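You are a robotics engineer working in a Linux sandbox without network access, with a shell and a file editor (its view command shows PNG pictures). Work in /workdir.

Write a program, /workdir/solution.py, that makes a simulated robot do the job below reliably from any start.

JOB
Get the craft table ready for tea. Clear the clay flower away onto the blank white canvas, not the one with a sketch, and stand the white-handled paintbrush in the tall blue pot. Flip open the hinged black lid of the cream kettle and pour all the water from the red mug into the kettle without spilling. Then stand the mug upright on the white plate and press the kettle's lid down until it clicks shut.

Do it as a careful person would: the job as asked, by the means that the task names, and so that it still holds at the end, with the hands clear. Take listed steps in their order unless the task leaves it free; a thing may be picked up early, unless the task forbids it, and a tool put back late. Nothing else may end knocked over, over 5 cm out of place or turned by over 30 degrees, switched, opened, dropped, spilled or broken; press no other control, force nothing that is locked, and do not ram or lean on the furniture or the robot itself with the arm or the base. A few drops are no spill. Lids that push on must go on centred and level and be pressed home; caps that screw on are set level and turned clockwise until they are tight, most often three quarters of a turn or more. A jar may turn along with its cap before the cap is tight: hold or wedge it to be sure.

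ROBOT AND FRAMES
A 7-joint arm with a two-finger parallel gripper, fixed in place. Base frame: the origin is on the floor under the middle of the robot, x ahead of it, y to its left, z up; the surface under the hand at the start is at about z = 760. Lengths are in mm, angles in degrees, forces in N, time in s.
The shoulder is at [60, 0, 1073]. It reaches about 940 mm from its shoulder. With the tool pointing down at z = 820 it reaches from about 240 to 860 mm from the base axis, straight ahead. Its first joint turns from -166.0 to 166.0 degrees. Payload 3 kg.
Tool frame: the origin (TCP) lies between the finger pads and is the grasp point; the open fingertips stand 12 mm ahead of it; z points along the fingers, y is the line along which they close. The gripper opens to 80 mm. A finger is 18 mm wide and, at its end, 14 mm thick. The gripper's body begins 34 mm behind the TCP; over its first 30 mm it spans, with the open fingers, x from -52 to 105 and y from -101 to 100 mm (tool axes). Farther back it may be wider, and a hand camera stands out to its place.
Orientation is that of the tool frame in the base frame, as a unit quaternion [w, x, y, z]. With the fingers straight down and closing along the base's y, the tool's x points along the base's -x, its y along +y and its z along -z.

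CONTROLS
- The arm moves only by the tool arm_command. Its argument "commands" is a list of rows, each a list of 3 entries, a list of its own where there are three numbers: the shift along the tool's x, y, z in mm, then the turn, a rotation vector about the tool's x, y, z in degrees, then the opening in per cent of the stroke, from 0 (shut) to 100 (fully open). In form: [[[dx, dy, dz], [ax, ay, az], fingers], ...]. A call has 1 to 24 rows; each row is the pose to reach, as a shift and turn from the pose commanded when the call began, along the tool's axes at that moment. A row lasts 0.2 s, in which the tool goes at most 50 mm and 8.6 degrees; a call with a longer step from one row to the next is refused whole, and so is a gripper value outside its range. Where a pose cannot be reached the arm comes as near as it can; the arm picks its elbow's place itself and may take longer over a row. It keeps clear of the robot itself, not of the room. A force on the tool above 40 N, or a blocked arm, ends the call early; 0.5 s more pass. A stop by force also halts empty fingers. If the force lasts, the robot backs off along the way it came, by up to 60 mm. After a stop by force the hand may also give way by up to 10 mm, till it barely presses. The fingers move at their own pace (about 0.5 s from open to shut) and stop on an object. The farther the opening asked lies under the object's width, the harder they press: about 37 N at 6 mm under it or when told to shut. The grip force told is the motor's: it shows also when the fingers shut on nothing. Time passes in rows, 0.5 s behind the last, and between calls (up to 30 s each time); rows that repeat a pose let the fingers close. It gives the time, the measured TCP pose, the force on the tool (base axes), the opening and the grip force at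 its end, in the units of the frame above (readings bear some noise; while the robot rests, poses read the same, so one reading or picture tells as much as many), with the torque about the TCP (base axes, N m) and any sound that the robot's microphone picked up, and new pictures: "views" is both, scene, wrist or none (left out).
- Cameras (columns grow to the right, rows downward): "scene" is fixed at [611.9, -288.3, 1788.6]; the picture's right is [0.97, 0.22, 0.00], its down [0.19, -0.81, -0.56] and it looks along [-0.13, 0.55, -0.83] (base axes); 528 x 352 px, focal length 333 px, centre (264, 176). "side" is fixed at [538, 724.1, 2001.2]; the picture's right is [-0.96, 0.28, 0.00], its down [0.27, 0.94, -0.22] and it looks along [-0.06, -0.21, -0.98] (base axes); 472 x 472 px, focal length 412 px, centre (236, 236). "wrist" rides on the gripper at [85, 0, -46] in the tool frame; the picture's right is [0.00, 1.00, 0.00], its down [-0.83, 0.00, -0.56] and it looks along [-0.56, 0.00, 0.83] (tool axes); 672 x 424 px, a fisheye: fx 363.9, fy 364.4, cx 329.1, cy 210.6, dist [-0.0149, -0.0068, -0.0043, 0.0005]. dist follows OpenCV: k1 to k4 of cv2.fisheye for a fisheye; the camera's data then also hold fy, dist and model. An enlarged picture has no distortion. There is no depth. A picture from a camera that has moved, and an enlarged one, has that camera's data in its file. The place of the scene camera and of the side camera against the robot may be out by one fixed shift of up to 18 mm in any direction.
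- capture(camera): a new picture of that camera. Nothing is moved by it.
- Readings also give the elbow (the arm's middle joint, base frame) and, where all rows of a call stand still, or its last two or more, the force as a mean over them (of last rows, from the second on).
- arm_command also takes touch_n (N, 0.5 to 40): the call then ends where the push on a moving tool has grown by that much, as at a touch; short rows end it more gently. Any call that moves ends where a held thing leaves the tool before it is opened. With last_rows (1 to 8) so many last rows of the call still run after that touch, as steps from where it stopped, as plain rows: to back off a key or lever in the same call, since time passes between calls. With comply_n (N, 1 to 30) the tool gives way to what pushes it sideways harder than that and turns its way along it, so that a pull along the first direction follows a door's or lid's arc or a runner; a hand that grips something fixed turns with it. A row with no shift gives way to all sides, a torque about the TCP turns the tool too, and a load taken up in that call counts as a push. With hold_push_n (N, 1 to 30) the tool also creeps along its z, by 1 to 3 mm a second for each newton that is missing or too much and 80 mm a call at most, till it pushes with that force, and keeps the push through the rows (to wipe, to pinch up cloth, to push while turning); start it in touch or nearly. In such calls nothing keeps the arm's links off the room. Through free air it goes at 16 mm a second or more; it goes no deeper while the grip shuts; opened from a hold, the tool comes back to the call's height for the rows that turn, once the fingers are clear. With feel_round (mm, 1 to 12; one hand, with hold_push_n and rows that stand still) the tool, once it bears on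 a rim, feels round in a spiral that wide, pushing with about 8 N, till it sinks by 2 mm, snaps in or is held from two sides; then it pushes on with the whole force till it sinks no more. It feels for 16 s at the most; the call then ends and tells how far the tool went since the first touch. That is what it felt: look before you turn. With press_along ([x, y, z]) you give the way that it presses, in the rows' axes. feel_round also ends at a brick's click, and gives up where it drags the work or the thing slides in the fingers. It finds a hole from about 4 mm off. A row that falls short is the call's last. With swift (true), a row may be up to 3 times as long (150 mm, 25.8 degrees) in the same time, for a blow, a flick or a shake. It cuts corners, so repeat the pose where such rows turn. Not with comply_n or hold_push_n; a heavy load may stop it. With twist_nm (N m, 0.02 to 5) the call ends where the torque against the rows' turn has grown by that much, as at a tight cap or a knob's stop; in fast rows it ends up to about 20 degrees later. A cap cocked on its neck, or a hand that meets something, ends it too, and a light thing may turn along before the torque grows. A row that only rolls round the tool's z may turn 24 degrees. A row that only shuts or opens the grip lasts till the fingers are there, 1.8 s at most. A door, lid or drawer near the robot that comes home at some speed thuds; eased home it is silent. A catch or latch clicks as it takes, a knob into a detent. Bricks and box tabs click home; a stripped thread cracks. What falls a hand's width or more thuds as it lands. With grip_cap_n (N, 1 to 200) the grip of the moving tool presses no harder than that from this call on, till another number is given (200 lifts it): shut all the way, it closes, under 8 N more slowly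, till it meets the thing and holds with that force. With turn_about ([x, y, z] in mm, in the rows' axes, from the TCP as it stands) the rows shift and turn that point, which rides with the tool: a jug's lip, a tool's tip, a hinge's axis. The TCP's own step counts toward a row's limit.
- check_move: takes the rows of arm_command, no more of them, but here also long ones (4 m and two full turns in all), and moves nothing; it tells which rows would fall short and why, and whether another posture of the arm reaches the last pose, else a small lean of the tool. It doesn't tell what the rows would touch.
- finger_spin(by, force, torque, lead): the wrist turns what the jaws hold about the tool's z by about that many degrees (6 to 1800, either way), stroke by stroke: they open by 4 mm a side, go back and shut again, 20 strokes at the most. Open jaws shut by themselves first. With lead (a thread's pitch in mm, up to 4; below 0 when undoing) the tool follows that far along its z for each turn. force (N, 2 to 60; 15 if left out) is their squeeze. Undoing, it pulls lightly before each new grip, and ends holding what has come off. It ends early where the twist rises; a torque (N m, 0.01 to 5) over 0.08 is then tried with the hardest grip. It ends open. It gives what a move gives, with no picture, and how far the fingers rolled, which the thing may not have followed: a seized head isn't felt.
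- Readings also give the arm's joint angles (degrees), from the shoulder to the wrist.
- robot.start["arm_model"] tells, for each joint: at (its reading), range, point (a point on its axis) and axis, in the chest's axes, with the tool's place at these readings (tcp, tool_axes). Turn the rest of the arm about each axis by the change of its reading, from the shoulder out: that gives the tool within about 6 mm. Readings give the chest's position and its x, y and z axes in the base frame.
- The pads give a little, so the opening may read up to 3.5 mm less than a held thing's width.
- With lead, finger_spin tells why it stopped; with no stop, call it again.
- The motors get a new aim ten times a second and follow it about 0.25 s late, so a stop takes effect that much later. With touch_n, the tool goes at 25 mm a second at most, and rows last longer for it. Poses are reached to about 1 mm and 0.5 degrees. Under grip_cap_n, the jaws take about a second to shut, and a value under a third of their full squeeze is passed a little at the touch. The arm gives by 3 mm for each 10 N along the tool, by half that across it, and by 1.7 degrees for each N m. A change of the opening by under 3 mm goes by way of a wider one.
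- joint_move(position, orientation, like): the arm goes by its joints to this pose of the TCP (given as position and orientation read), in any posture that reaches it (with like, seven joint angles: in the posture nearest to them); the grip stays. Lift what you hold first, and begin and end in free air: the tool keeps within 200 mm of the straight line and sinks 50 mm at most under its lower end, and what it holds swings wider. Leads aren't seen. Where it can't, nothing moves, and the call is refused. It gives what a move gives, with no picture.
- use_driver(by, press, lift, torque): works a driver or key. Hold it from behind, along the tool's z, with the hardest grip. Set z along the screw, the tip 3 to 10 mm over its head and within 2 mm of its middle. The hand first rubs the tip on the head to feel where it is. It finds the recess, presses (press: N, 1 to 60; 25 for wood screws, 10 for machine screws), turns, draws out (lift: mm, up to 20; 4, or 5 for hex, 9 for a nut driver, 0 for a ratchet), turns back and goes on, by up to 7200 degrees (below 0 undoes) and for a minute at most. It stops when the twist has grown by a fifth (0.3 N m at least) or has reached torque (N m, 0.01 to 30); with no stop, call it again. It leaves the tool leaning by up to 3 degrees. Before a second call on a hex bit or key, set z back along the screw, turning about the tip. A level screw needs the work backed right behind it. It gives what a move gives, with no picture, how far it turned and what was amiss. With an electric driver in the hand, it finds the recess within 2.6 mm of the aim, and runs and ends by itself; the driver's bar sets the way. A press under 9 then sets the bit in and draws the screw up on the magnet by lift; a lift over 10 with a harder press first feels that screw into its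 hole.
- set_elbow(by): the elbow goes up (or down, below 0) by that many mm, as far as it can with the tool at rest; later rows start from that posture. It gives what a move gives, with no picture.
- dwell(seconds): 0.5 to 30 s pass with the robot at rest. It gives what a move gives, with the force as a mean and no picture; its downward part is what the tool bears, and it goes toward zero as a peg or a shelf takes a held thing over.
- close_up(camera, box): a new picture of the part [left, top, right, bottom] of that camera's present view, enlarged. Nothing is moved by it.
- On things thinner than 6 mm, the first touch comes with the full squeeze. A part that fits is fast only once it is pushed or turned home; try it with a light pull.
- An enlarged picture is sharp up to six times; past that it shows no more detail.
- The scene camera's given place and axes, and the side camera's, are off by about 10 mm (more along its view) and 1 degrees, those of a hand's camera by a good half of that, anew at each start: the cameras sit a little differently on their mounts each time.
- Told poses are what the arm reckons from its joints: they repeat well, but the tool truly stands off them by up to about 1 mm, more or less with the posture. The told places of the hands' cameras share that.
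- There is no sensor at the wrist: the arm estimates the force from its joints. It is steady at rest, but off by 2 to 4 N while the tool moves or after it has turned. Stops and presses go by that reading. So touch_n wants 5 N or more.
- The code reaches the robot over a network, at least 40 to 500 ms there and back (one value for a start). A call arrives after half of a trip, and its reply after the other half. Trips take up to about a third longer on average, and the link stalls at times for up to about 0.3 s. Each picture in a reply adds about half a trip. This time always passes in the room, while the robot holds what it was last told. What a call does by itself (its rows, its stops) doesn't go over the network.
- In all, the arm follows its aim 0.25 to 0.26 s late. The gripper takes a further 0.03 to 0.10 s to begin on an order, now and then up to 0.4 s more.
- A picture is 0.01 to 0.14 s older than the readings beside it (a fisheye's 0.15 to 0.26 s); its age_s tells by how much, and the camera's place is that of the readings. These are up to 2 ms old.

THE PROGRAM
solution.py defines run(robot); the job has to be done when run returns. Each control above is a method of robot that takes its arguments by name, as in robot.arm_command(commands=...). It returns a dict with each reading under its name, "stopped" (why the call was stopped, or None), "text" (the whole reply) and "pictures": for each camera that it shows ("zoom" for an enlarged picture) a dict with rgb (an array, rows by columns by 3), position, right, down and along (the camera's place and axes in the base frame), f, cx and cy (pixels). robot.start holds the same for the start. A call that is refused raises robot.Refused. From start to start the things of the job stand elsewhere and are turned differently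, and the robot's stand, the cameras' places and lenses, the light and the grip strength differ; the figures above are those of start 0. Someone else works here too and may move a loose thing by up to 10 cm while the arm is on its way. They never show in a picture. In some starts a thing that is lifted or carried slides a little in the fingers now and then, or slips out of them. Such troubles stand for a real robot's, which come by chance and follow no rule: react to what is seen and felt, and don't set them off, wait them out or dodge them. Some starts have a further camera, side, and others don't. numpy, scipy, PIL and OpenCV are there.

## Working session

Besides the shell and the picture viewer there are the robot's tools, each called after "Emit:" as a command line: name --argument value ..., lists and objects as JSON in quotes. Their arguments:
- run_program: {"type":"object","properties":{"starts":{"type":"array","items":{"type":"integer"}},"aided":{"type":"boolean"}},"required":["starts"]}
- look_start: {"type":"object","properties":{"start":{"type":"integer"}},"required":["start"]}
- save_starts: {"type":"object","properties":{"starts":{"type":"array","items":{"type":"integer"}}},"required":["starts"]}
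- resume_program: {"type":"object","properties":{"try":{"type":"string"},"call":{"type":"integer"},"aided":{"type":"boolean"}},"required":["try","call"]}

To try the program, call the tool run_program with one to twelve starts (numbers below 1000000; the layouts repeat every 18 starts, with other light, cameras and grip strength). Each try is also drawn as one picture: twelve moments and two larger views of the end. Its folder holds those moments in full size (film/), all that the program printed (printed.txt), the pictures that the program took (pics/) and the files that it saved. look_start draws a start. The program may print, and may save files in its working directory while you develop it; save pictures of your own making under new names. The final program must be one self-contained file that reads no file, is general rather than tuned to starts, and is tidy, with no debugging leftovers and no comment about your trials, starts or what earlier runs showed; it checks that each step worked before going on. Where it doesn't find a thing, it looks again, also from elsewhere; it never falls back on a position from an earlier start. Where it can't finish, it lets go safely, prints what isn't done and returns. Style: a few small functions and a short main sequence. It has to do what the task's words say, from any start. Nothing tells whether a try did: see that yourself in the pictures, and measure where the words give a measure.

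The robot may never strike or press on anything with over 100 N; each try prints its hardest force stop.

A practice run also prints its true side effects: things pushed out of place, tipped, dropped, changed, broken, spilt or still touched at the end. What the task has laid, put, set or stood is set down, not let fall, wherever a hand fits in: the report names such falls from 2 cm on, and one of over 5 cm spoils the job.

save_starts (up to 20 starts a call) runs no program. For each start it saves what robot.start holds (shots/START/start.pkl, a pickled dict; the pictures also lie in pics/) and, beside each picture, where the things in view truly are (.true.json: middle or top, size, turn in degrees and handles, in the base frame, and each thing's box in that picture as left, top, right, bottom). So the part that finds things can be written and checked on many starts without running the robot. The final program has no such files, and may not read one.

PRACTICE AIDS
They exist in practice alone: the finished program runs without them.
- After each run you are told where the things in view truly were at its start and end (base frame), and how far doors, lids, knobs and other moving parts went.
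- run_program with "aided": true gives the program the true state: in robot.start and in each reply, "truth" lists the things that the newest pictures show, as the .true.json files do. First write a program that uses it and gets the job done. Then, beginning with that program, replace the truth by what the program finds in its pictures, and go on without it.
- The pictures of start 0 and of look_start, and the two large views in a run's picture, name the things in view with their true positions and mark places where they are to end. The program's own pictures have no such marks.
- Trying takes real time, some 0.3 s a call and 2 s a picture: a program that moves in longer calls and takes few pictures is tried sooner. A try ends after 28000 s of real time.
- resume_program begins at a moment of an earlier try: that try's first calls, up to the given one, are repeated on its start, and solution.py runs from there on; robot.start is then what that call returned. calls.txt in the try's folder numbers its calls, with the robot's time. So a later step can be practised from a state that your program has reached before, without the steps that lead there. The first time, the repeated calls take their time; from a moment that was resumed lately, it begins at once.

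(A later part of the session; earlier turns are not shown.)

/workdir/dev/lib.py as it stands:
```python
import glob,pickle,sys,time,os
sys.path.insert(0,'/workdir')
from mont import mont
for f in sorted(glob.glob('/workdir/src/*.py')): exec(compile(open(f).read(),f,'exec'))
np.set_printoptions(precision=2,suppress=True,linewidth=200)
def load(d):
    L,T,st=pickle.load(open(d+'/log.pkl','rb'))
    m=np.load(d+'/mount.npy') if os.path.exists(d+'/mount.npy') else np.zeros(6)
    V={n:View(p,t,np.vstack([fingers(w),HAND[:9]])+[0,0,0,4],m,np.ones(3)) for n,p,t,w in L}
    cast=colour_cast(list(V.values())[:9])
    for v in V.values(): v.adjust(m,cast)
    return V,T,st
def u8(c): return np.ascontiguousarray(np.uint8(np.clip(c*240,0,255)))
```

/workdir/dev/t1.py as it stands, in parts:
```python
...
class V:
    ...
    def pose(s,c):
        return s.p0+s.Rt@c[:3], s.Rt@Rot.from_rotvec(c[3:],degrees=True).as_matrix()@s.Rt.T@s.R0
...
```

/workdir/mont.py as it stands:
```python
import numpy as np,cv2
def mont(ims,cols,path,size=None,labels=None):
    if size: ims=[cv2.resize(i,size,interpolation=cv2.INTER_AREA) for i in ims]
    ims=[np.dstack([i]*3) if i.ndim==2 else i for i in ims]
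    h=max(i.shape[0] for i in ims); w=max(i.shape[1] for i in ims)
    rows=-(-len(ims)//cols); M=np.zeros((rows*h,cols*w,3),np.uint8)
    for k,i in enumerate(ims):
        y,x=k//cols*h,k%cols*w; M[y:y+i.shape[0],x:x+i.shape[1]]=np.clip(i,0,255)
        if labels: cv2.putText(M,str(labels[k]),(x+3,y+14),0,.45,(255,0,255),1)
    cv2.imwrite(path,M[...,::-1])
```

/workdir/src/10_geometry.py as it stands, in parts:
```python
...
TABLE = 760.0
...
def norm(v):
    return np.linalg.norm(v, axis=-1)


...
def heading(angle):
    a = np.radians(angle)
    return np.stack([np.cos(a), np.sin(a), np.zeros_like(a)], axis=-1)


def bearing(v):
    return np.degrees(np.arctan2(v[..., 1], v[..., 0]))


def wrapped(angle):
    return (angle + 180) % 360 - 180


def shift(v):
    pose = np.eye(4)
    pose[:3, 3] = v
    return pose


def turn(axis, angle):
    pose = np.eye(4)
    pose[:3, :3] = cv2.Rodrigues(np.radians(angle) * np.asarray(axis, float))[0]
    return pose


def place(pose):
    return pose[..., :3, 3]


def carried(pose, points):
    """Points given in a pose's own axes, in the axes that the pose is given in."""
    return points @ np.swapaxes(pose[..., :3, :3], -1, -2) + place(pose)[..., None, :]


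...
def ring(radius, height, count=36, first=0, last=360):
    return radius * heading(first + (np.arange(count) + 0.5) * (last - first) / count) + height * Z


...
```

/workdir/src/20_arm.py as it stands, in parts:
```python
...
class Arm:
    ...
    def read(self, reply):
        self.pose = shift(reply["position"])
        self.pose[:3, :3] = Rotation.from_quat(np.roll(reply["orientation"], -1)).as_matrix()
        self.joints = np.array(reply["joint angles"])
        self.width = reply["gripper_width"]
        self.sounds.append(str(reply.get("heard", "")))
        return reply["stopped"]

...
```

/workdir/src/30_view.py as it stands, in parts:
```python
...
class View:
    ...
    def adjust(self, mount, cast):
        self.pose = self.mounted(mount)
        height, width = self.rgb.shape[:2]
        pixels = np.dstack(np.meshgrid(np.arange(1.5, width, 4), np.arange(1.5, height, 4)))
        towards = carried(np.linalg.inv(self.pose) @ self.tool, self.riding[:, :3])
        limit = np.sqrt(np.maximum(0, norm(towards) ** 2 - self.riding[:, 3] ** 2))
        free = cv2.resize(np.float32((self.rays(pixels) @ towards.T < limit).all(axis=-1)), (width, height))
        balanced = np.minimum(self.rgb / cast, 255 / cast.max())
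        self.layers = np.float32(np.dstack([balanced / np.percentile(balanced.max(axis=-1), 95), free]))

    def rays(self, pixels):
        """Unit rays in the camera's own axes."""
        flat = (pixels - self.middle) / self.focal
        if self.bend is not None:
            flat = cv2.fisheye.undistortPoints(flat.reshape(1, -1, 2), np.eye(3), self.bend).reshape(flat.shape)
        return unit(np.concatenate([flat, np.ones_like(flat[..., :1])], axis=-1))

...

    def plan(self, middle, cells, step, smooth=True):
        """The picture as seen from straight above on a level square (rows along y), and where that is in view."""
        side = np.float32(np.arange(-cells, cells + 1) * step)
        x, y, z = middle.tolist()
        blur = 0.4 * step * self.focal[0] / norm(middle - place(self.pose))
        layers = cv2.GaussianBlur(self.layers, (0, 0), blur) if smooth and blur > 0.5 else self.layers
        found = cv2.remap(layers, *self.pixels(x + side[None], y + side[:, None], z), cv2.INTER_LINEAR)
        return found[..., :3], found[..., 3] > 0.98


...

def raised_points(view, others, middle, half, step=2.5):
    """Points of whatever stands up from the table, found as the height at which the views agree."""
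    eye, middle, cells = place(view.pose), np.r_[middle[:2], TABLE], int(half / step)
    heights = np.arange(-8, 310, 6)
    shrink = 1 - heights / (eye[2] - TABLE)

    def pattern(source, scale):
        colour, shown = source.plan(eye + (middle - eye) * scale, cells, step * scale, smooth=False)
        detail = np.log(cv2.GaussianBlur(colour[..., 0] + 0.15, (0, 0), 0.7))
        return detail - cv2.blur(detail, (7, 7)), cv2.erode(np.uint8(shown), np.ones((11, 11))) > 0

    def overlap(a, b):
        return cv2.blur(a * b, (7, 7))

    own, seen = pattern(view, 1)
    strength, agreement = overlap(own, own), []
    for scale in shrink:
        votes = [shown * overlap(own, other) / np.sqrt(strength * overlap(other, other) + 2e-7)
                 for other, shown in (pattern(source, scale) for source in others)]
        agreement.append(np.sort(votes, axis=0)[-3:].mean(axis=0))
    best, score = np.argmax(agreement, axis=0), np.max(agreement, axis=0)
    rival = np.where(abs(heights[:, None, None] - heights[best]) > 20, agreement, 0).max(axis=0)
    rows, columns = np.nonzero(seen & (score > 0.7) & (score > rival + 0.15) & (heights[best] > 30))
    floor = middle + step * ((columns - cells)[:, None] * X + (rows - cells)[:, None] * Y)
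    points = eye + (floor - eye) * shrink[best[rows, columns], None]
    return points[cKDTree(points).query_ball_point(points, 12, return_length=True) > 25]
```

View /workdir/v/a.png

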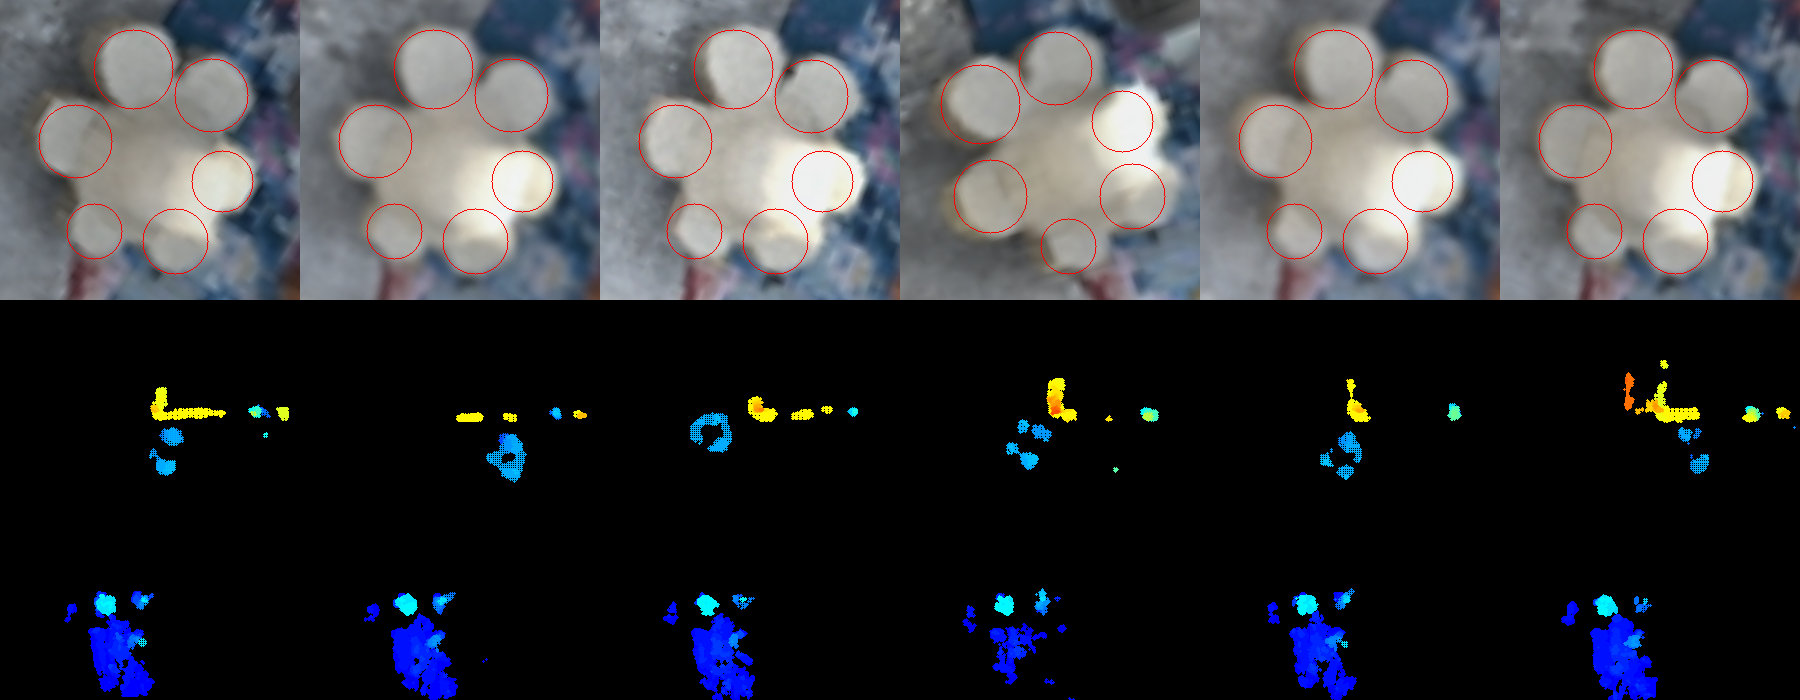

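```bash
cd /workdir; python3 - <<'E'
s=open('src/30_view.py').read()
a=s.index("def raised_points")
s=s[:a]+'''def raised_points(view, others):
    """Points of whatever stands up from the table, found as the height at which the views agree."""
    eye, size = place(view.pose), view.rgb.shape[1::-1]
    rays = view.rays(view.lattice()) @ view.pose[:3, :3].T
    slope = np.float32(rays / np.maximum(-rays[..., 2:], 0.1))
    heights = np.arange(-8, 310, 6)

    def pattern(source, height):
        points = np.float32(eye + slope * (eye[2] - TABLE - height))
        spots = [cv2.resize(side, size) for side in source.pixels(*np.moveaxis(points, -1, 0))]
        red, _, _, shown = cv2.split(cv2.remap(source.layers, *spots, cv2.INTER_LINEAR))
        detail = cv2.log(cv2.GaussianBlur(red + 0.15, (0, 0), 1))
        return detail - cv2.blur(detail, (9, 9)), cv2.erode(shown, np.ones((13, 13))) > 0.98

    def overlap(a, b):
        return cv2.blur(a * b, (9, 9))

    own, seen = pattern(view, 0)
    strength, agreement = overlap(own, own), []
    for height in heights:
        votes = np.array([shown * overlap(own, other) / np.sqrt(strength * overlap(other, other) + 2e-8)
                          for other, shown in (pattern(source, height) for source in others)])
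        agreement.append((votes.sum(axis=0) - votes.min(axis=0)) / (len(votes) - 1))
    best, score = heights[np.argmax(agreement, axis=0)], np.max(agreement, axis=0)
    rival = np.max([(abs(best - height) > 20) * votes for height, votes in zip(heights, agreement)], axis=0)
    sure = seen & (score > 0.75) & (score > rival + 0.15) & (best > 30) & (best < heights[-1])
    points = eye + cv2.resize(slope, size)[sure] * (eye[2] - TABLE - best[sure, None])
    cells, counts = np.unique(np.round(points / 6), axis=0, return_counts=True)
    cells = 6 * cells[counts > 3]
    return cells[cKDTree(cells).query_ball_point(cells, 15, return_length=True) > 5]

'''
s=s.replace("""        height, width = self.rgb.shape[:2]
        pixels = np.dstack(np.meshgrid(np.arange(1.5, width, 4), np.arange(1.5, height, 4)))
""","").replace("free = cv2.resize(np.float32((self.rays(pixels) @ towards.T < limit).all(axis=-1)), (width, height))","free = (self.rays(self.lattice()) @ towards.T < limit).all(axis=-1)\n        free = cv2.resize(np.float32(free), self.rgb.shape[1::-1])")
s=s.replace("    def rays(self, pixels):",'''    def lattice(self):
        """Every fourth pixel."""
        return np.dstack(np.meshgrid(*(np.arange(1.5, length, 4) for length in self.rgb.shape[1::-1])))

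    def rays(self, pixels):''').replace(", smooth=True","").replace("smooth and ","")
open('src/30_view.py','w').write(s)
E
cat > src/40_things.py <<'E'

# ---------------------------------------------------------------- what the things look like

def ramp(value, zero, one):
    return np.clip((value - zero) / (one - zero), 0, 1)


def brightness(r, g, b):
    return np.maximum(np.maximum(r, g), b) + 0.02


def saturation(r, g, b):
    return 1 - (np.minimum(np.minimum(r, g), b) + 0.02) / brightness(r, g, b)


def white(*rgb):
    return ramp(saturation(*rgb), 0.26, 0.16) * ramp(brightness(*rgb), 0.35, 0.8)


def grey(*rgb):
    return ramp(saturation(*rgb), 0.36, 0.22)


def black(*rgb):
    return ramp(saturation(*rgb), 0.4, 0.25) * ramp(brightness(*rgb), 0.62, 0.42)


def red(r, g, b):
    return ramp(r / (g + 0.02), 1.4, 1.9)


def blue(r, g, b):
    return ramp((b - r) / (b + 0.05), 0.06, 0.18) * ramp(g / (b + 0.01), 0.6, 0.75) * ramp(b, 0.85, 0.65)


def clay(r, g, b):
    warmth = (r - b) / (r + 0.02)
    return ramp(warmth, -0.03, 0.06) * ramp(warmth, 0.28, 0.2) * ramp(g, 0.3, 0.55)


def orange(r, g, b):
    return ramp((r - g - abs(g - b)) / (r + 0.1), 0.02, 0.16)


def edges(*rgb):
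    """The strength of edges, with their direction as a doubled angle in the complex plane."""
    slopes = [cv2.Sobel(level, -1, 1, 0) + 1j * cv2.Sobel(level, -1, 0, 1)
              for level in (cv2.GaussianBlur(np.log(channel + 0.15), (0, 0), 0.7) for channel in rgb)]
    energy = sum(abs(slope) ** 2 for slope in slopes)
    return sum(slope ** 2 for slope in slopes) / (0.6 * energy + 0.4 * cv2.dilate(energy, np.ones((5, 5))) + 0.03)


def patch(colour, *points):
    """A cue: these points, all at one height, show this colour."""
    return colour, np.vstack(points), None


def outline(*curves):
    """A cue: edges run along these curves, all at one height."""
    along = np.vstack([np.gradient(curve, axis=0) for curve in curves])
    return edges, np.vstack(curves), bearing(along) + 90


def both_sides(a, b, count):
    line = np.linspace(a, b, count)
    return line, line * (1, -1, 1)


def petal_arcs():
    return [petal[:3] + ring(petal[3], 0, 9, bearing(petal) - 100, bearing(petal) + 100) for petal in PETALS]


def tube(bottom, top, height):
    return np.vstack([ring(radius, level, 40) for radius, level in np.linspace((bottom, 0), (top, height), 14)])


PETALS = np.array([(8.4, 30.4, 14, 11), (-18.4, 27, 14, 9.5), (-25, -3, 14, 12.5),
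                   (-5.6, -27, 14, 13.5), (20.6, -18, 14, 12.5), (24, 10.4, 14, 10.5)])
BRUSH_END = np.array([-179.0, 0, 3.5])
POT_HEIGHT = 95
MUG_HEIGHT, MUG_RADIUS = 95, 39
MUG_HANDLE = np.array([(48, 0, 76), (60, 0, 74), (70, 0, 65), (73, 0, 52), (68, 0, 36), (54, 0, 22)], float)
KETTLE_RIM = 196
HINGE, KNOB = np.array([-60.0, 0, 199]), np.array([14.5, 0, 221])


def lid_turn(angle):
    return shift(HINGE) @ turn(-Y, angle) @ shift(-HINGE)


def kettle_body(lid_angle):
    lid = np.vstack([ring(radius, level) for radius, level in ((58, 199), (50, 192), (35, 194), (18, 194), (35, 205))])
    lid = np.vstack([np.minimum(lid, (42, 99, 999)), KNOB + ring(11, 4, 8)])
    handle = [*both_sides((-65, 9, 186), (-132, 9, 184), 8), *both_sides((-138, 8, 175), (-138, 8, 45), 12)]
    spout_and_switch = [*both_sides((42, 41, 196), (79, 3, 196), 7), (-55, -82, 0) + tube(20, 20, 30)]
    return np.vstack([tube(78, 59, KETTLE_RIM), carried(lid_turn(lid_angle), lid), *handle, *spout_and_switch])


class Thing:
    """A thing's looks and shape about its foot, and its pose once it is found.

    The first cue does not depend on how the thing is turned. feet lists the heights above the table
    at which it may lie, and symmetry is the turn after which it looks the same (0 if it is round)."""

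    def __init__(self, name, cues, body, symmetry=360, feet=(0,)):
        self.name, self.cues, self.body, self.symmetry, self.feet = name, cues, body, symmetry, feet
        self.size = max(norm(points[:, :2]).max() for _, points, _ in cues)
        self.pose = None

    @property
    def yaw(self):
        return bearing(self.pose[:3, 0])

    def point(self, local):
        return carried(self.pose, np.array([local], float))[0]

    def top(self):
        return self.point(self.cues[1][1].mean(axis=0))


def describe_things():
    corners = np.array([(100, 75, 17), (-100, 75, 17), (-100, -75, 17), (100, -75, 17)], float)
    return [
        Thing("flower", [patch(clay, ring(8, 14, 6), ring(22, 14, 12)), outline(*petal_arcs()),
                         patch(clay, PETALS[:, :3])], tube(40, 20, 35), feet=(12, 8, 0, 17)),
        Thing("canvas", [patch(white, ring(35, 17, 8), ring(68, 17, 24)),
                         outline(*(np.linspace(a, b, 16)[1:-1] for a, b in zip(corners, np.roll(corners, 1, axis=0))))],
              corners, symmetry=180),
        Thing("brush", [patch(orange, ring(1, 3.5, 3)), outline(*both_sides((-5, 3.1, 3.5), (-175, 2.7, 3.5), 30)),
                        patch(white, np.linspace((-45, 0, 3.5), (-175, 0, 3.5), 24)),
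                        patch(orange, (-5, 0, 3.5), (5, 0, 3.5))],
              np.linspace(BRUSH_END, (7, 0, 3.5), 20), feet=(8, 0, 17)),
        Thing("pot", [patch(blue, ring(12, 60, 6), ring(24, 60, 12)), outline(ring(35, 94), ring(31, 94)),
                      patch(blue, ring(20, 10, 12))], tube(30, 36, POT_HEIGHT), symmetry=0, feet=(0, 8)),
        Thing("kettle", [patch(black, ring(20, 197, 8), ring(42, 197, 16)),
                         outline(ring(58.5, 197, 20, 48, 160), ring(58.5, 197, 20, 200, 312)),
                         patch(black, *both_sides((-82, 5, 180), (-125, 5, 180), 6)),
                         outline(*both_sides((-80, 11, 177), (-122, 11, 177), 8)),
                         outline(*both_sides((47, 35, 195), (74, 10, 195), 8))], kettle_body(0)),
        Thing("mug", [outline(ring(37.7, 95)), patch(grey, ring(15, 95, 6), ring(31, 95, 16)),
                      patch(red, ring(42, 60)), patch(red, *both_sides((66, 4, 62), (72, 4, 62), 2))],
              np.vstack([tube(MUG_RADIUS, MUG_RADIUS, MUG_HEIGHT), MUG_HANDLE + 5 * X]), feet=(0, 7)),
        Thing("plate", [patch(white, ring(45, 19, 8), ring(88, 19, 24)), outline(ring(99, 19, 60))],
              tube(70, 100, 20), symmetry=0)]


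# ---------------------------------------------------------------- finding things

def evidence(views, test, middle, cells, step):
    """A cue's test on a level square, averaged over the views, and where any of them sees it."""
    total, weights = 0, 0
    for view in views:
        colour, shown = view.plan(middle, cells, step)
        shown = cv2.erode(np.float32(shown), np.ones((5, 5)))
        total, weights = total + shown * test(*cv2.split(colour)), weights + shown
    return (total / np.maximum(weights, 1)).ravel(), (weights > 0).ravel()


def matches(views, thing, middle, reach, step, yaws):
    """Yields scores from 0 to 1 with the poses near a place that fit the thing's cues, best first."""
    span, cells = int(reach / step), int((reach + thing.size) / step) + 4
    width = 2 * cells + 1
    maps = [evidence(views, test, middle + points[0, 2] * Z, cells, step) for test, points, _ in thing.cues]

    def agreement(k, spots, yaw):
        (values, shown), (_, points, normals) = maps[k], thing.cues[k]
        offsets = np.rint(carried(turn(Z, yaw), points)[:, :2] / step).astype(int)
        index = ((spots + cells) @ (1, width))[:, None] + offsets @ (1, width)
        found = values[index].sum(axis=1) if normals is None else \
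            (values[index] @ np.exp(-2j * np.radians(normals + yaw))).real
        return np.maximum(found, 0) / np.maximum(shown[index].sum(axis=1), 0.3 * len(points))

    spots = np.mgrid[-span:span + 1, -span:span + 1].reshape(2, -1).T
    spots = spots[np.argsort(-agreement(0, spots, 0))[:5000]]
    scores = np.array([np.prod([agreement(k, spots, yaw) for k in range(len(maps))], axis=0) for yaw in yaws])
    best = scores.max(axis=0)
    while True:
        k = best.argmax()
        yield best[k], shift(middle + np.r_[spots[k] * step, 0]) @ turn(Z, yaws[scores[:, k].argmax()])
        best[norm(spots - spots[k]) * step < 60] = 0


def rough_matches(views, thing, middle, reach, step):
    yaws = np.arange(0, max(thing.symmetry, 1), max(1, np.degrees(1.3 * step / thing.size)))
    return matches(views, thing, middle, reach, step, yaws)


def fine_match(views, thing, pose, reach=6, feet=None):
    """The best score and pose close to a given one."""
    yaws = bearing(pose[:3, 0]) + (np.degrees(np.arange(-7, 8) / thing.size) if thing.symmetry else np.zeros(1))
    levels = [pose[2, 3]] if feet is None else TABLE + np.array(feet)
    return max((next(matches(views, thing, np.r_[pose[:2, 3], level], reach, 0.8, yaws)) for level in levels),
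               key=lambda match: match[0])

E
cat >> dev/lib.py <<'E'
def true_pose(T,name):
    n={'flower':'clay flower','canvas':'blank canvas','brush':'flat paintbrush','pot':'brush pot','plate':'side plate'}.get(name,name); t=T[n]
    c=np.array(t.get('centre',t.get('top')),float); y=t['yaw']; c[2]=t.get('foot_top_z',[760])[0]
    if name=='flower': y+=180
    if name=='brush': c+=86*heading(y)
    if name=='mug': c-=19*heading(y)
    if name=='kettle': y+=180; c+=30*heading(y)
    return shift(c)@turn(Z,y)
def err(p,q,sym=360):
    dy=wrapped(bearing(p[:3,0])-bearing(q[:3,0])); dy=0 if not sym else wrapped(dy*360/sym)*sym/360
    return '(%.1f,%.1f,%.0f|%.1f)'%(*(place(p)-place(q)),dy)
E
cat > dev/t6.py <<'E'
exec(open('dev/lib.py').read())
for d in sys.argv[1:]:
    V,T,st=load(d); vs=list(V.values()); print(d)
    for th,n in zip(describe_things(),['clay flower','blank canvas','flat paintbrush','brush pot','kettle lid','mug','side plate']):
        t=time.time(); tp=true_pose(T,th.name)
        c=list(itertools.islice(rough_matches(vs[:9],th,np.array([500,100,TABLE+th.feet[0]]),900,3),3)); t=time.time()-t
        c2=list(itertools.islice(rough_matches([V[n+'0']],th,place(tp),130,2),2))
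        s,p=fine_match([V[n+'0']],th,c2[0][1],feet=th.feet); s2,_=fine_match([V[n+'0']],th,c2[1][1])
        print('  %-7s %.0fs'%(th.name,t),' '.join('%.2f@%.0f'%(s,norm(place(p)-place(tp))) for s,p in c),'| near',' '.join('%.2f@%.0f'%(s,norm(place(p)-place(tp))) for s,p in c2),'| fine %.2f (%.2f)'%(s,s2),err(p,tp,th.symmetry))
E
export OMP_NUM_THREADS=1 OPENBLAS_NUM_THREADS=1; (python3 dev/t6.py runs/006_start{2,7,11} > v/o1 &  python3 dev/t6.py runs/006_start{12,16,17} > v/o2; wait); cat v/o1 v/o2
```

```text
runs/006_start2
  flower  1s 0.08@839 0.06@902 0.06@809 | near 0.41@3 0.05@105 | fine 0.43 (0.04) (1.2,-2.0,5|1.3)
  canvas  1s 0.90@234 0.86@2 0.27@683 | near 0.88@2 0.32@61 | fine 0.92 (0.29) (-0.8,-1.2,0|0.4)
  brush   1s 0.34@468 0.27@527 0.24@223 | near 0.55@2 0.20@68 | fine 0.70 (0.17) (6.0,2.4,-8|-0.3)
  pot     0s 0.60@3 0.09@64 0.02@450 | near 0.58@2 0.05@68 | fine 0.59 (0.05) (0.4,0.0,0|0.0)
  kettle  1s 0.01@1273 0.01@1147 0.01@1199 | near 0.06@4 0.01@178 | fine 0.10 (0.01) (0.8,0.0,0|2.0)
  mug     1s 0.13@4 0.01@778 0.01@718 | near 0.16@3 0.00@64 | fine 0.21 (0.00) (-1.2,-2.8,0|1.4)
  plate   0s 0.13@1070 0.09@996 0.08@1036 | near 0.73@0 0.05@86 | fine 0.68 (0.03) (0.8,-0.8,0|0.0)
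runs/006_start7
  flower  1s 0.08@946 0.07@871 0.06@823 | near 0.48@2 0.07@103 | fine 0.45 (0.09) (2.0,0.0,0|0.0)
  canvas  1s 0.87@246 0.86@3 0.31@739 | near 0.89@3 0.27@65 | fine 0.91 (0.27) (-2.0,-2.0,0|0.2)
  brush   1s 0.28@2 0.28@347 0.22@560 | near 0.52@2 0.36@115 | fine 0.65 (0.23) (-2.4,0.4,9|0.0)
  pot     0s 0.49@3 0.07@61 0.03@1097 | near 0.54@4 0.10@67 | fine 0.59 (0.09) (2.4,-0.4,0|0.0)
  kettle  1s 0.02@1114 0.01@1079 0.00@1072 | near 0.15@2 0.00@91 | fine 0.17 (0.00) (-0.4,0.8,0|-0.4)
  mug     1s 0.11@5 0.02@704 0.01@836 | near 0.15@4 0.01@63 | fine 0.18 (0.01) (-3.2,-0.4,0|-0.4)
  plate   0s 0.75@3 0.10@973 0.10@961 | near 0.75@0 0.05@80 | fine 0.61 (0.02) (-0.8,0.0,0|0.0)
runs/006_start11
  flower  1s 0.07@1058 0.05@991 0.04@844 | near 0.34@3 0.07@122 | fine 0.31 (0.08) (-1.2,-3.6,5|0.0)
  canvas  1s 0.86@280 0.85@3 0.31@658 | near 0.81@0 0.37@73 | fine 0.86 (0.31) (-0.8,-0.8,0|-0.3)
  brush   1s 0.38@311 0.32@624 0.27@538 | near 0.70@2 0.19@136 | fine 0.75 (0.17) (1.2,0.0,0|0.3)
  pot     0s 0.65@2 0.11@68 0.03@461 | near 0.63@4 0.08@66 | fine 0.64 (0.06) (1.6,-0.8,0|0.0)
  kettle  1s 0.03@3 0.02@1288 0.02@1161 | near 0.07@3 0.00@67 | fine 0.11 (0.00) (-2.0,-1.2,0|0.2)
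  mug     1s 0.13@1 0.02@899 0.02@853 | near 0.11@4 0.00@82 | fine 0.17 (0.00) (3.2,0.0,0|-1.9)
  plate   0s 0.19@686 0.13@931 0.13@1106 | near 0.84@2 0.06@62 | fine 0.75 (0.06) (0.8,-2.0,0|0.0)
runs/006_start12
  flower  1s 0.10@477 0.08@820 0.08@460 | near 0.36@2 0.07@105 | fine 0.36 (0.08) (2.0,0.0,0|0.8)
  canvas  1s 0.91@231 0.87@1 0.33@715 | near 0.86@0 0.29@123 | fine 0.86 (0.25) (0.0,0.8,0|0.2)
  brush   1s 0.35@255 0.29@502 0.24@447 | near 0.49@2 0.10@71 | fine 0.57 (0.08) (1.2,2.4,0|-0.3)
  pot     0s 0.61@2 0.08@62 0.03@485 | near 0.61@2 0.03@67 | fine 0.65 (0.02) (-0.4,0.0,0|0.0)
  kettle  1s 0.03@1028 0.02@1134 0.02@1197 | near 0.10@3 0.00@178 | fine 0.15 (0.00) (-2.8,0.4,0|-0.1)
  mug     1s 0.11@3 0.01@841 0.01@766 | near 0.09@0 0.00@136 | fine 0.10 (0.00) (0.0,0.0,0|0.9)
  plate   0s 0.74@1 0.13@1058 0.10@989 | near 0.72@0 0.07@181 | fine 0.67 (0.08) (0.0,0.0,0|0.0)
runs/006_start16
  flower  1s 0.08@820 0.07@762 0.07@798 | near 0.31@4 0.07@156 | fine 0.31 (0.05) (1.6,-1.6,5|0.8)
  canvas  1s 0.87@219 0.83@3 0.37@850 | near 0.88@0 0.43@112 | fine 0.83 (0.36) (0.0,-0.8,0|0.2)
  brush   1s 0.25@409 0.21@818 0.19@637 | near 0.60@2 0.26@74 | fine 0.66 (0.25) (1.6,-1.2,0|-0.3)
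  pot     0s 0.50@6 0.05@691 0.05@748 | near 0.31@3 0.04@64 | fine 0.38 (0.03) (-2.8,-1.2,8|0.0)
  kettle  1s 0.02@1000 0.01@1108 0.01@1152 | near 0.12@4 0.01@66 | fine 0.13 (0.00) (1.6,2.4,0|-0.8)
  mug     1s 0.13@1 0.02@680 0.01@684 | near 0.14@3 0.00@78 | fine 0.16 (0.00) (-2.0,-1.2,0|0.6)
  plate   0s 0.81@3 0.10@970 0.08@1160 | near 0.66@2 0.09@59 | fine 0.52 (0.11) (1.2,0.0,0|0.0)
runs/006_start17
  flower  0s 0.39@1 0.13@456 0.13@471 | near 0.33@3 0.08@178 | fine 0.31 (0.09) (0.4,-0.4,5|0.2)
  canvas  1s 0.85@246 0.80@0 0.31@702 | near 0.84@2 0.26@71 | fine 0.82 (0.23) (0.0,1.2,0|0.4)
  brush   1s 0.27@526 0.25@405 0.15@140 | near 0.41@2 0.23@109 | fine 0.47 (0.24) (0.8,0.4,0|0.0)
  pot     0s 0.57@4 0.07@67 0.03@453 | near 0.59@3 0.06@63 | fine 0.58 (0.05) (-2.8,3.6,8|0.0)
  kettle  1s 0.06@793 0.02@864 0.01@444 | near 0.16@3 0.00@83 | fine 0.12 (0.00) (3.6,2.0,0|2.0)
  mug     1s 0.14@2 0.01@801 0.01@847 | near 0.21@2 0.01@71 | fine 0.23 (0.01) (-0.8,0.4,0|2.6)
  plate   0s 0.10@1312 0.07@1325 0.07@1019 | near 0.60@2 0.04@59 | fine 0.48 (0.04) (0.4,0.0,0|0.0)
```

```bash
cd /workdir && ls -la . src dev runs | head -100 && cat src/10_geometry.py src/20_arm.py
```

```text
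.:
total 60
drwxr-xr-x  9 agent agent  4096 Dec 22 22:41 .
drwxr-xr-x 22 root  root   4096 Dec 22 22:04 ..
drwxr-xr-x  2 agent agent  4096 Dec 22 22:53 dev
-rw-r--r--  1 agent agent   572 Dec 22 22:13 mont.py
-rw-r--r--  1 agent agent   141 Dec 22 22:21 nt.sh
drwxr-xr-x  2 agent agent  4096 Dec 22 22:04 pics
drwxr-xr-x 12 agent agent  4096 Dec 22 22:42 runs
drwxr-xr-x 20 agent agent  4096 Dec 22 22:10 shots
-rw-r--r--  1 agent agent 11201 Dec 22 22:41 solution.py
drwxr-xr-x  2 agent agent  4096 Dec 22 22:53 src
drwxr-xr-x  3 agent agent  4096 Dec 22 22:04 start0
-rw-r--r--  1 agent agent   802 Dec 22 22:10 tr.py
drwxr-xr-x  2 agent agent  4096 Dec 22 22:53 v

dev:
total 60
drwxr-xr-x 2 agent agent 4096 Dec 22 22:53 .
drwxr-xr-x 9 agent agent 4096 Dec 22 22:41 ..
-rw-r--r-- 1 agent agent 2816 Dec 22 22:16 base0.py
-rw-r--r-- 1 agent agent 1399 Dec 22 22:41 collect.py
-rw-r--r-- 1 agent agent 1019 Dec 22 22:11 e1.py
-rw-r--r-- 1 agent agent 1658 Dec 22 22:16 e2.py
-rw-r--r-- 1 agent agent 1675 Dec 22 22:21 e3.py
-rw-r--r-- 1 agent agent 2693 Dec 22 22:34 e4.py
-rw-r--r-- 1 agent agent 1272 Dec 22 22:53 lib.py
-rw-r--r-- 1 agent agent 2930 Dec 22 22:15 t1.py
-rw-r--r-- 1 agent agent 1060 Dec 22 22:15 t2.py
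-rw-r--r-- 1 agent agent 1302 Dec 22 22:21 t3.py
-rw-r--r-- 1 agent agent  638 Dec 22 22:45 t4.py
-rw-r--r-- 1 agent agent 1333 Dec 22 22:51 t5.py
-rw-r--r-- 1 agent agent  819 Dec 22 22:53 t6.py

runs:
total 48
drwxr-xr-x 12 agent agent 4096 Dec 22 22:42 .
drwxr-xr-x  9 agent agent 4096 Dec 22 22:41 ..
drwxr-xr-x  4 agent agent 4096 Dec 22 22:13 002_start0
drwxr-xr-x  4 agent agent 4096 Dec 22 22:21 003_start0
drwxr-xr-x  4 agent agent 4096 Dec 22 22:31 004_start0
drwxr-xr-x  4 agent agent 4096 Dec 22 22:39 005_start0
drwxr-xr-x  4 agent agent 4096 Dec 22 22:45 006_start11
drwxr-xr-x  4 agent agent 4096 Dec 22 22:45 006_start12
drwxr-xr-x  4 agent agent 4096 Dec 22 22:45 006_start16
drwxr-xr-x  4 agent agent 4096 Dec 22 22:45 006_start17
drwxr-xr-x  4 agent agent 4096 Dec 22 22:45 006_start2
drwxr-xr-x  4 agent agent 4096 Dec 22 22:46 006_start7

src:
total 40
drwxr-xr-x 2 agent agent 4096 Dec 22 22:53 .
drwxr-xr-x 9 agent agent 4096 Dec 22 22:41 ..
-rw-r--r-- 1 agent agent 2583 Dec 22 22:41 10_geometry.py
-rw-r--r-- 1 agent agent 7219 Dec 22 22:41 20_arm.py
-rw-r--r-- 1 agent agent 7213 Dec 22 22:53 30_view.py
-rw-r--r-- 1 agent agent 8696 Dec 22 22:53 40_things.py
"""Gets the craft table ready for tea. Lengths are in mm, angles in degrees, poses are 4 x 4 matrices."""
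import itertools

import cv2
import numpy as np
from scipy import ndimage
from scipy.optimize import least_squares
from scipy.spatial import cKDTree
from scipy.spatial.transform import Rotation

TABLE = 760.0
TRAVEL_HEIGHT = TABLE + 420
X, Y, Z = np.eye(3)


class Setback(Exception):
    """A step did not work out."""


# ---------------------------------------------------------------- geometry

def norm(v):
    return np.linalg.norm(v, axis=-1)


def unit(v):
    return v / (norm(v)[..., None] + 1e-12)


def heading(angle):
    a = np.radians(angle)
    return np.stack([np.cos(a), np.sin(a), np.zeros_like(a)], axis=-1)


def bearing(v):
    return np.degrees(np.arctan2(v[..., 1], v[..., 0]))


def wrapped(angle):
    return (angle + 180) % 360 - 180


def shift(v):
    pose = np.eye(4)
    pose[:3, 3] = v
    return pose


def turn(axis, angle):
    pose = np.eye(4)
    pose[:3, :3] = cv2.Rodrigues(np.radians(angle) * np.asarray(axis, float))[0]
    return pose


def place(pose):
    return pose[..., :3, 3]


def carried(pose, points):
    """Points given in a pose's own axes, in the axes that the pose is given in."""
    return points @ np.swapaxes(pose[..., :3, :3], -1, -2) + place(pose)[..., None, :]


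def between(a, b, part):
    """The poses this part of the way from the poses a to the poses b."""
    spin = Rotation.from_matrix(np.swapaxes(a[..., :3, :3], -1, -2) @ b[..., :3, :3]).as_rotvec()
    pose = a + (b - a) * part
    pose[..., :3, :3] = a[..., :3, :3] @ Rotation.from_rotvec(spin * part).as_matrix()
    return pose


def pointing(at, yaw, lean=0):
    """A tool pose with the fingers down, leaning towards yaw, and the camera on the side behind them."""
    return shift(at) @ turn(Z, yaw) @ turn(Y, 180 - lean)


def raised(pose, by):
    return shift(by * Z) @ pose


def backed(pose, by):
    return pose @ shift(-by * Z)


def overhead(pose):
    """The pose lifted clear of everything on the table and drawn in to an easy reach."""
    out = pose.copy()
    out[:2, 3] *= np.clip(norm(pose[:2, 3]), 380, 620) / norm(pose[:2, 3])
    out[2, 3] = max(pose[2, 3], TRAVEL_HEIGHT)
    return out


def ring(radius, height, count=36, first=0, last=360):
    return radius * heading(first + (np.arange(count) + 0.5) * (last - first) / count) + height * Z


def balls(radius, a, b=None, count=1):
    """A row of balls, each as x, y, z and radius."""
    return np.c_[np.linspace(a, a if b is None else b, count), np.full(count, radius)]


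# ---------------------------------------------------------------- the arm

HAND = np.vstack([
    balls(20, (0, -85, -53), (0, 85, -53), 9), balls(29, (0, -75, -85), (0, 75, -85), 5),
    balls(18, (-40, 0, -62), (-40, 0, -82), 2), balls(23, (94, 0, -72)), balls(12, (60, 0, -90)),
    balls(30, (0, -62, -128), (0, 62, -128), 2), balls(50, (0, 0, -135), (0, 0, -250), 3)])
NO_LOAD = np.zeros((0, 4))


def fingers(width):
    return np.vstack([balls(10, (0, side * (width / 2 + 7), 3), (0, side * (width / 2 + 17), -27), 3)
                      for side in (-1, 1)])


class Chain:
    """The arm's kinematics, for many postures at once."""

    def __init__(self, start):
        model = start["arm_model"]
        chest = shift(start["chest position"])
        chest[:3, :3] = np.transpose(start["chest axes"])
        tool = shift(model["tcp"])
        tool[:3, :3] = np.transpose(model["tool_axes"])
        self.tool = chest @ tool
        self.points = carried(chest, np.array(model["point"]))
        self.axes = unit(np.array(model["axis"])) @ chest[:3, :3].T
        self.at = np.array(model["at"])
        self.low, self.high = np.transpose(model["range"])

    def forward(self, q):
        """The tool's pose, and a point and an axis for each joint."""
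        link = np.tile(np.eye(4), (len(q), 1, 1))
        points, axes = [], []
        for point, axis, angle in zip(self.points, self.axes, np.radians(q - self.at).T[..., None, None]):
            points.append(link[:, :3, :3] @ point + place(link))
            axes.append(link[:, :3, :3] @ axis)
            k = np.cross(np.eye(3), axis)
            link[:, :3, :3] = link[:, :3, :3] @ (np.eye(3) + np.sin(angle) * k + (1 - np.cos(angle)) * (k @ k))
            link[:, :3, 3] = points[-1] - link[:, :3, :3] @ point
        return link @ self.tool, np.stack(points, 1), np.stack(axes, 1)

    def track(self, q, goal, rounds):
        """The postures that the least joint motion brings to the goal poses, and by how much they miss."""
        for _ in range(rounds):
            tool, points, axes = self.forward(q)
            spin = Rotation.from_matrix(goal[:, :3, :3] @ np.swapaxes(tool[:, :3, :3], 1, 2)).as_rotvec()
            error = np.c_[(place(goal) - place(tool)) / 300, spin]
            effect = np.concatenate([np.cross(axes, place(tool)[:, None] - points) / 300, axes], axis=2)
            step = effect @ np.linalg.solve(np.swapaxes(effect, 1, 2) @ effect + 1e-3 * np.eye(6), error[..., None])
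            step = np.degrees(step[..., 0])
            q = np.clip(q + step / np.maximum(1, norm(step) / 30)[:, None], self.low, self.high)
        return q, 300 * norm(error)

    def posture(self, goal, swing):
        """Postures for the goal poses with the elbow up and swung aside by about so much."""
        towards = bearing(place(goal) - 150 * goal[:, :3, 2] - self.points[0])
        yaw = np.degrees(np.arctan2(-goal[:, 1, 0] - goal[:, 0, 1], goal[:, 1, 1] - goal[:, 0, 0]))
        middle = (self.low[6] + self.high[6]) / 2
        q = np.tile([0.0, 0, 0, 110, 0, 70, 0], (len(goal), 1))
        q[:, 0], q[:, 2], q[:, 6] = towards + swing, -swing, wrapped(towards - yaw - middle) + middle
        return self.track(q, goal, 14)[0]

    def body(self, q, load):
        """Middles and radii of balls that cover the forearm, the hand and what rides with it."""
        tool, points, axes = self.forward(q)
        riding = np.concatenate([np.broadcast_to(b, (len(q),) + b.shape[-2:]) for b in (HAND, load)], axis=1)
        forearm = [points[:, 4] - back * axes[:, 4] + aside * axes[:, 5]
                   for back, aside in ((0, 0), (0, 72), (80, 60), (160, 25), (230, 0), (310, 0))]
        middles = np.concatenate([np.stack(forearm, 1), carried(tool, riding[..., :3])], axis=1)
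        return middles, np.c_[np.full((len(q), len(forearm)), 58), riding[..., 3]]

    def strain(self, q):
        """Zero for an easy posture; it grows near the joints' stops, at full stretch and with the elbow far back."""
        room = np.minimum(q - self.low, self.high - q).min(axis=1)
        return sum(np.maximum(0, lack) ** 2 for lack in (1 - room / 12, (42 - q[:, 3]) / 12, (-50 - q[:, 1]) / 12))


class Arm:
    """Moves the tool to poses in the base frame and keeps the newest reading."""

    def __init__(self, robot):
        self.robot = robot
        self.chain = Chain(robot.start)
        self.opening = 100.0
        self.load = NO_LOAD
        self.sounds = []
        self.read(robot.start)

    def read(self, reply):
        self.pose = shift(reply["position"])
        self.pose[:3, :3] = Rotation.from_quat(np.roll(reply["orientation"], -1)).as_matrix()
        self.joints = np.array(reply["joint angles"])
        self.width = reply["gripper_width"]
        self.sounds.append(str(reply.get("heard", "")))
        return reply["stopped"]

    def rows(self, poses, **options):
        """Runs through the poses in one call; gives the reason if that was stopped."""
        steps = np.linalg.inv(self.pose) @ np.array(poses)
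        spins = Rotation.from_matrix(steps[:, :3, :3]).as_rotvec(degrees=True)
        rows = [[step.tolist(), spin.tolist(), self.opening] for step, spin in zip(place(steps), spins)]
        return self.read(self.robot.arm_command(commands=rows, **options))

    def gap(self, goal):
        """The distance and the angle from the tool to a pose."""
        step = np.linalg.inv(self.pose) @ goal
        return norm(place(step)), np.degrees(Rotation.from_matrix(step[:3, :3]).magnitude())

    def follow(self, poses):
        stopped = self.rows(poses)
        if stopped or max(self.gap(poses[-1])) > 8:
            raise Setback(stopped or "the arm fell short")

    def move(self, *goals, pace=1.0):
        """Goes straight from goal to goal, starting and stopping softly."""
        for goal in goals:
            start, (distance, angle) = self.pose, self.gap(goal)
            count = int(max(distance / 28, angle / 4.8) / pace) + 2
            calls = -(-count // 24)
            ease = (1 - np.cos(np.linspace(0, np.pi, -(-count // calls) + 1)[1:])) / 2
            for call in range(calls):
                self.follow([between(start, goal, (call + part) / calls) for part in ease])

    def feel(self, goal, force=7):
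        """Creeps towards the goal; tells whether something was touched on the way."""
        count = int(np.clip(self.gap(goal)[0] / 2.5, 2, 24))
        parts = np.linspace(0, 1, count + 1)[1:]
        return bool(self.rows([between(self.pose, goal, part) for part in parts], touch_n=force))

    def jaws(self, width, force=200):
        self.opening = float(np.clip(width / 0.8, 0, 100))
        self.rows([self.pose] * 2, grip_cap_n=force)

    def swing_to(self, goal, posture):
        """Goes by the joints, high above the table, into a given posture."""
        quaternion = np.roll(Rotation.from_matrix(goal[:3, :3]).as_quat(), 1)
        try:
            stopped = self.read(self.robot.joint_move(
                position=place(goal).tolist(), orientation=quaternion.tolist(), like=posture.tolist()))
        except self.robot.Refused as refusal:
            stopped = str(refusal)
        if stopped:
            raise Setback(stopped)
```

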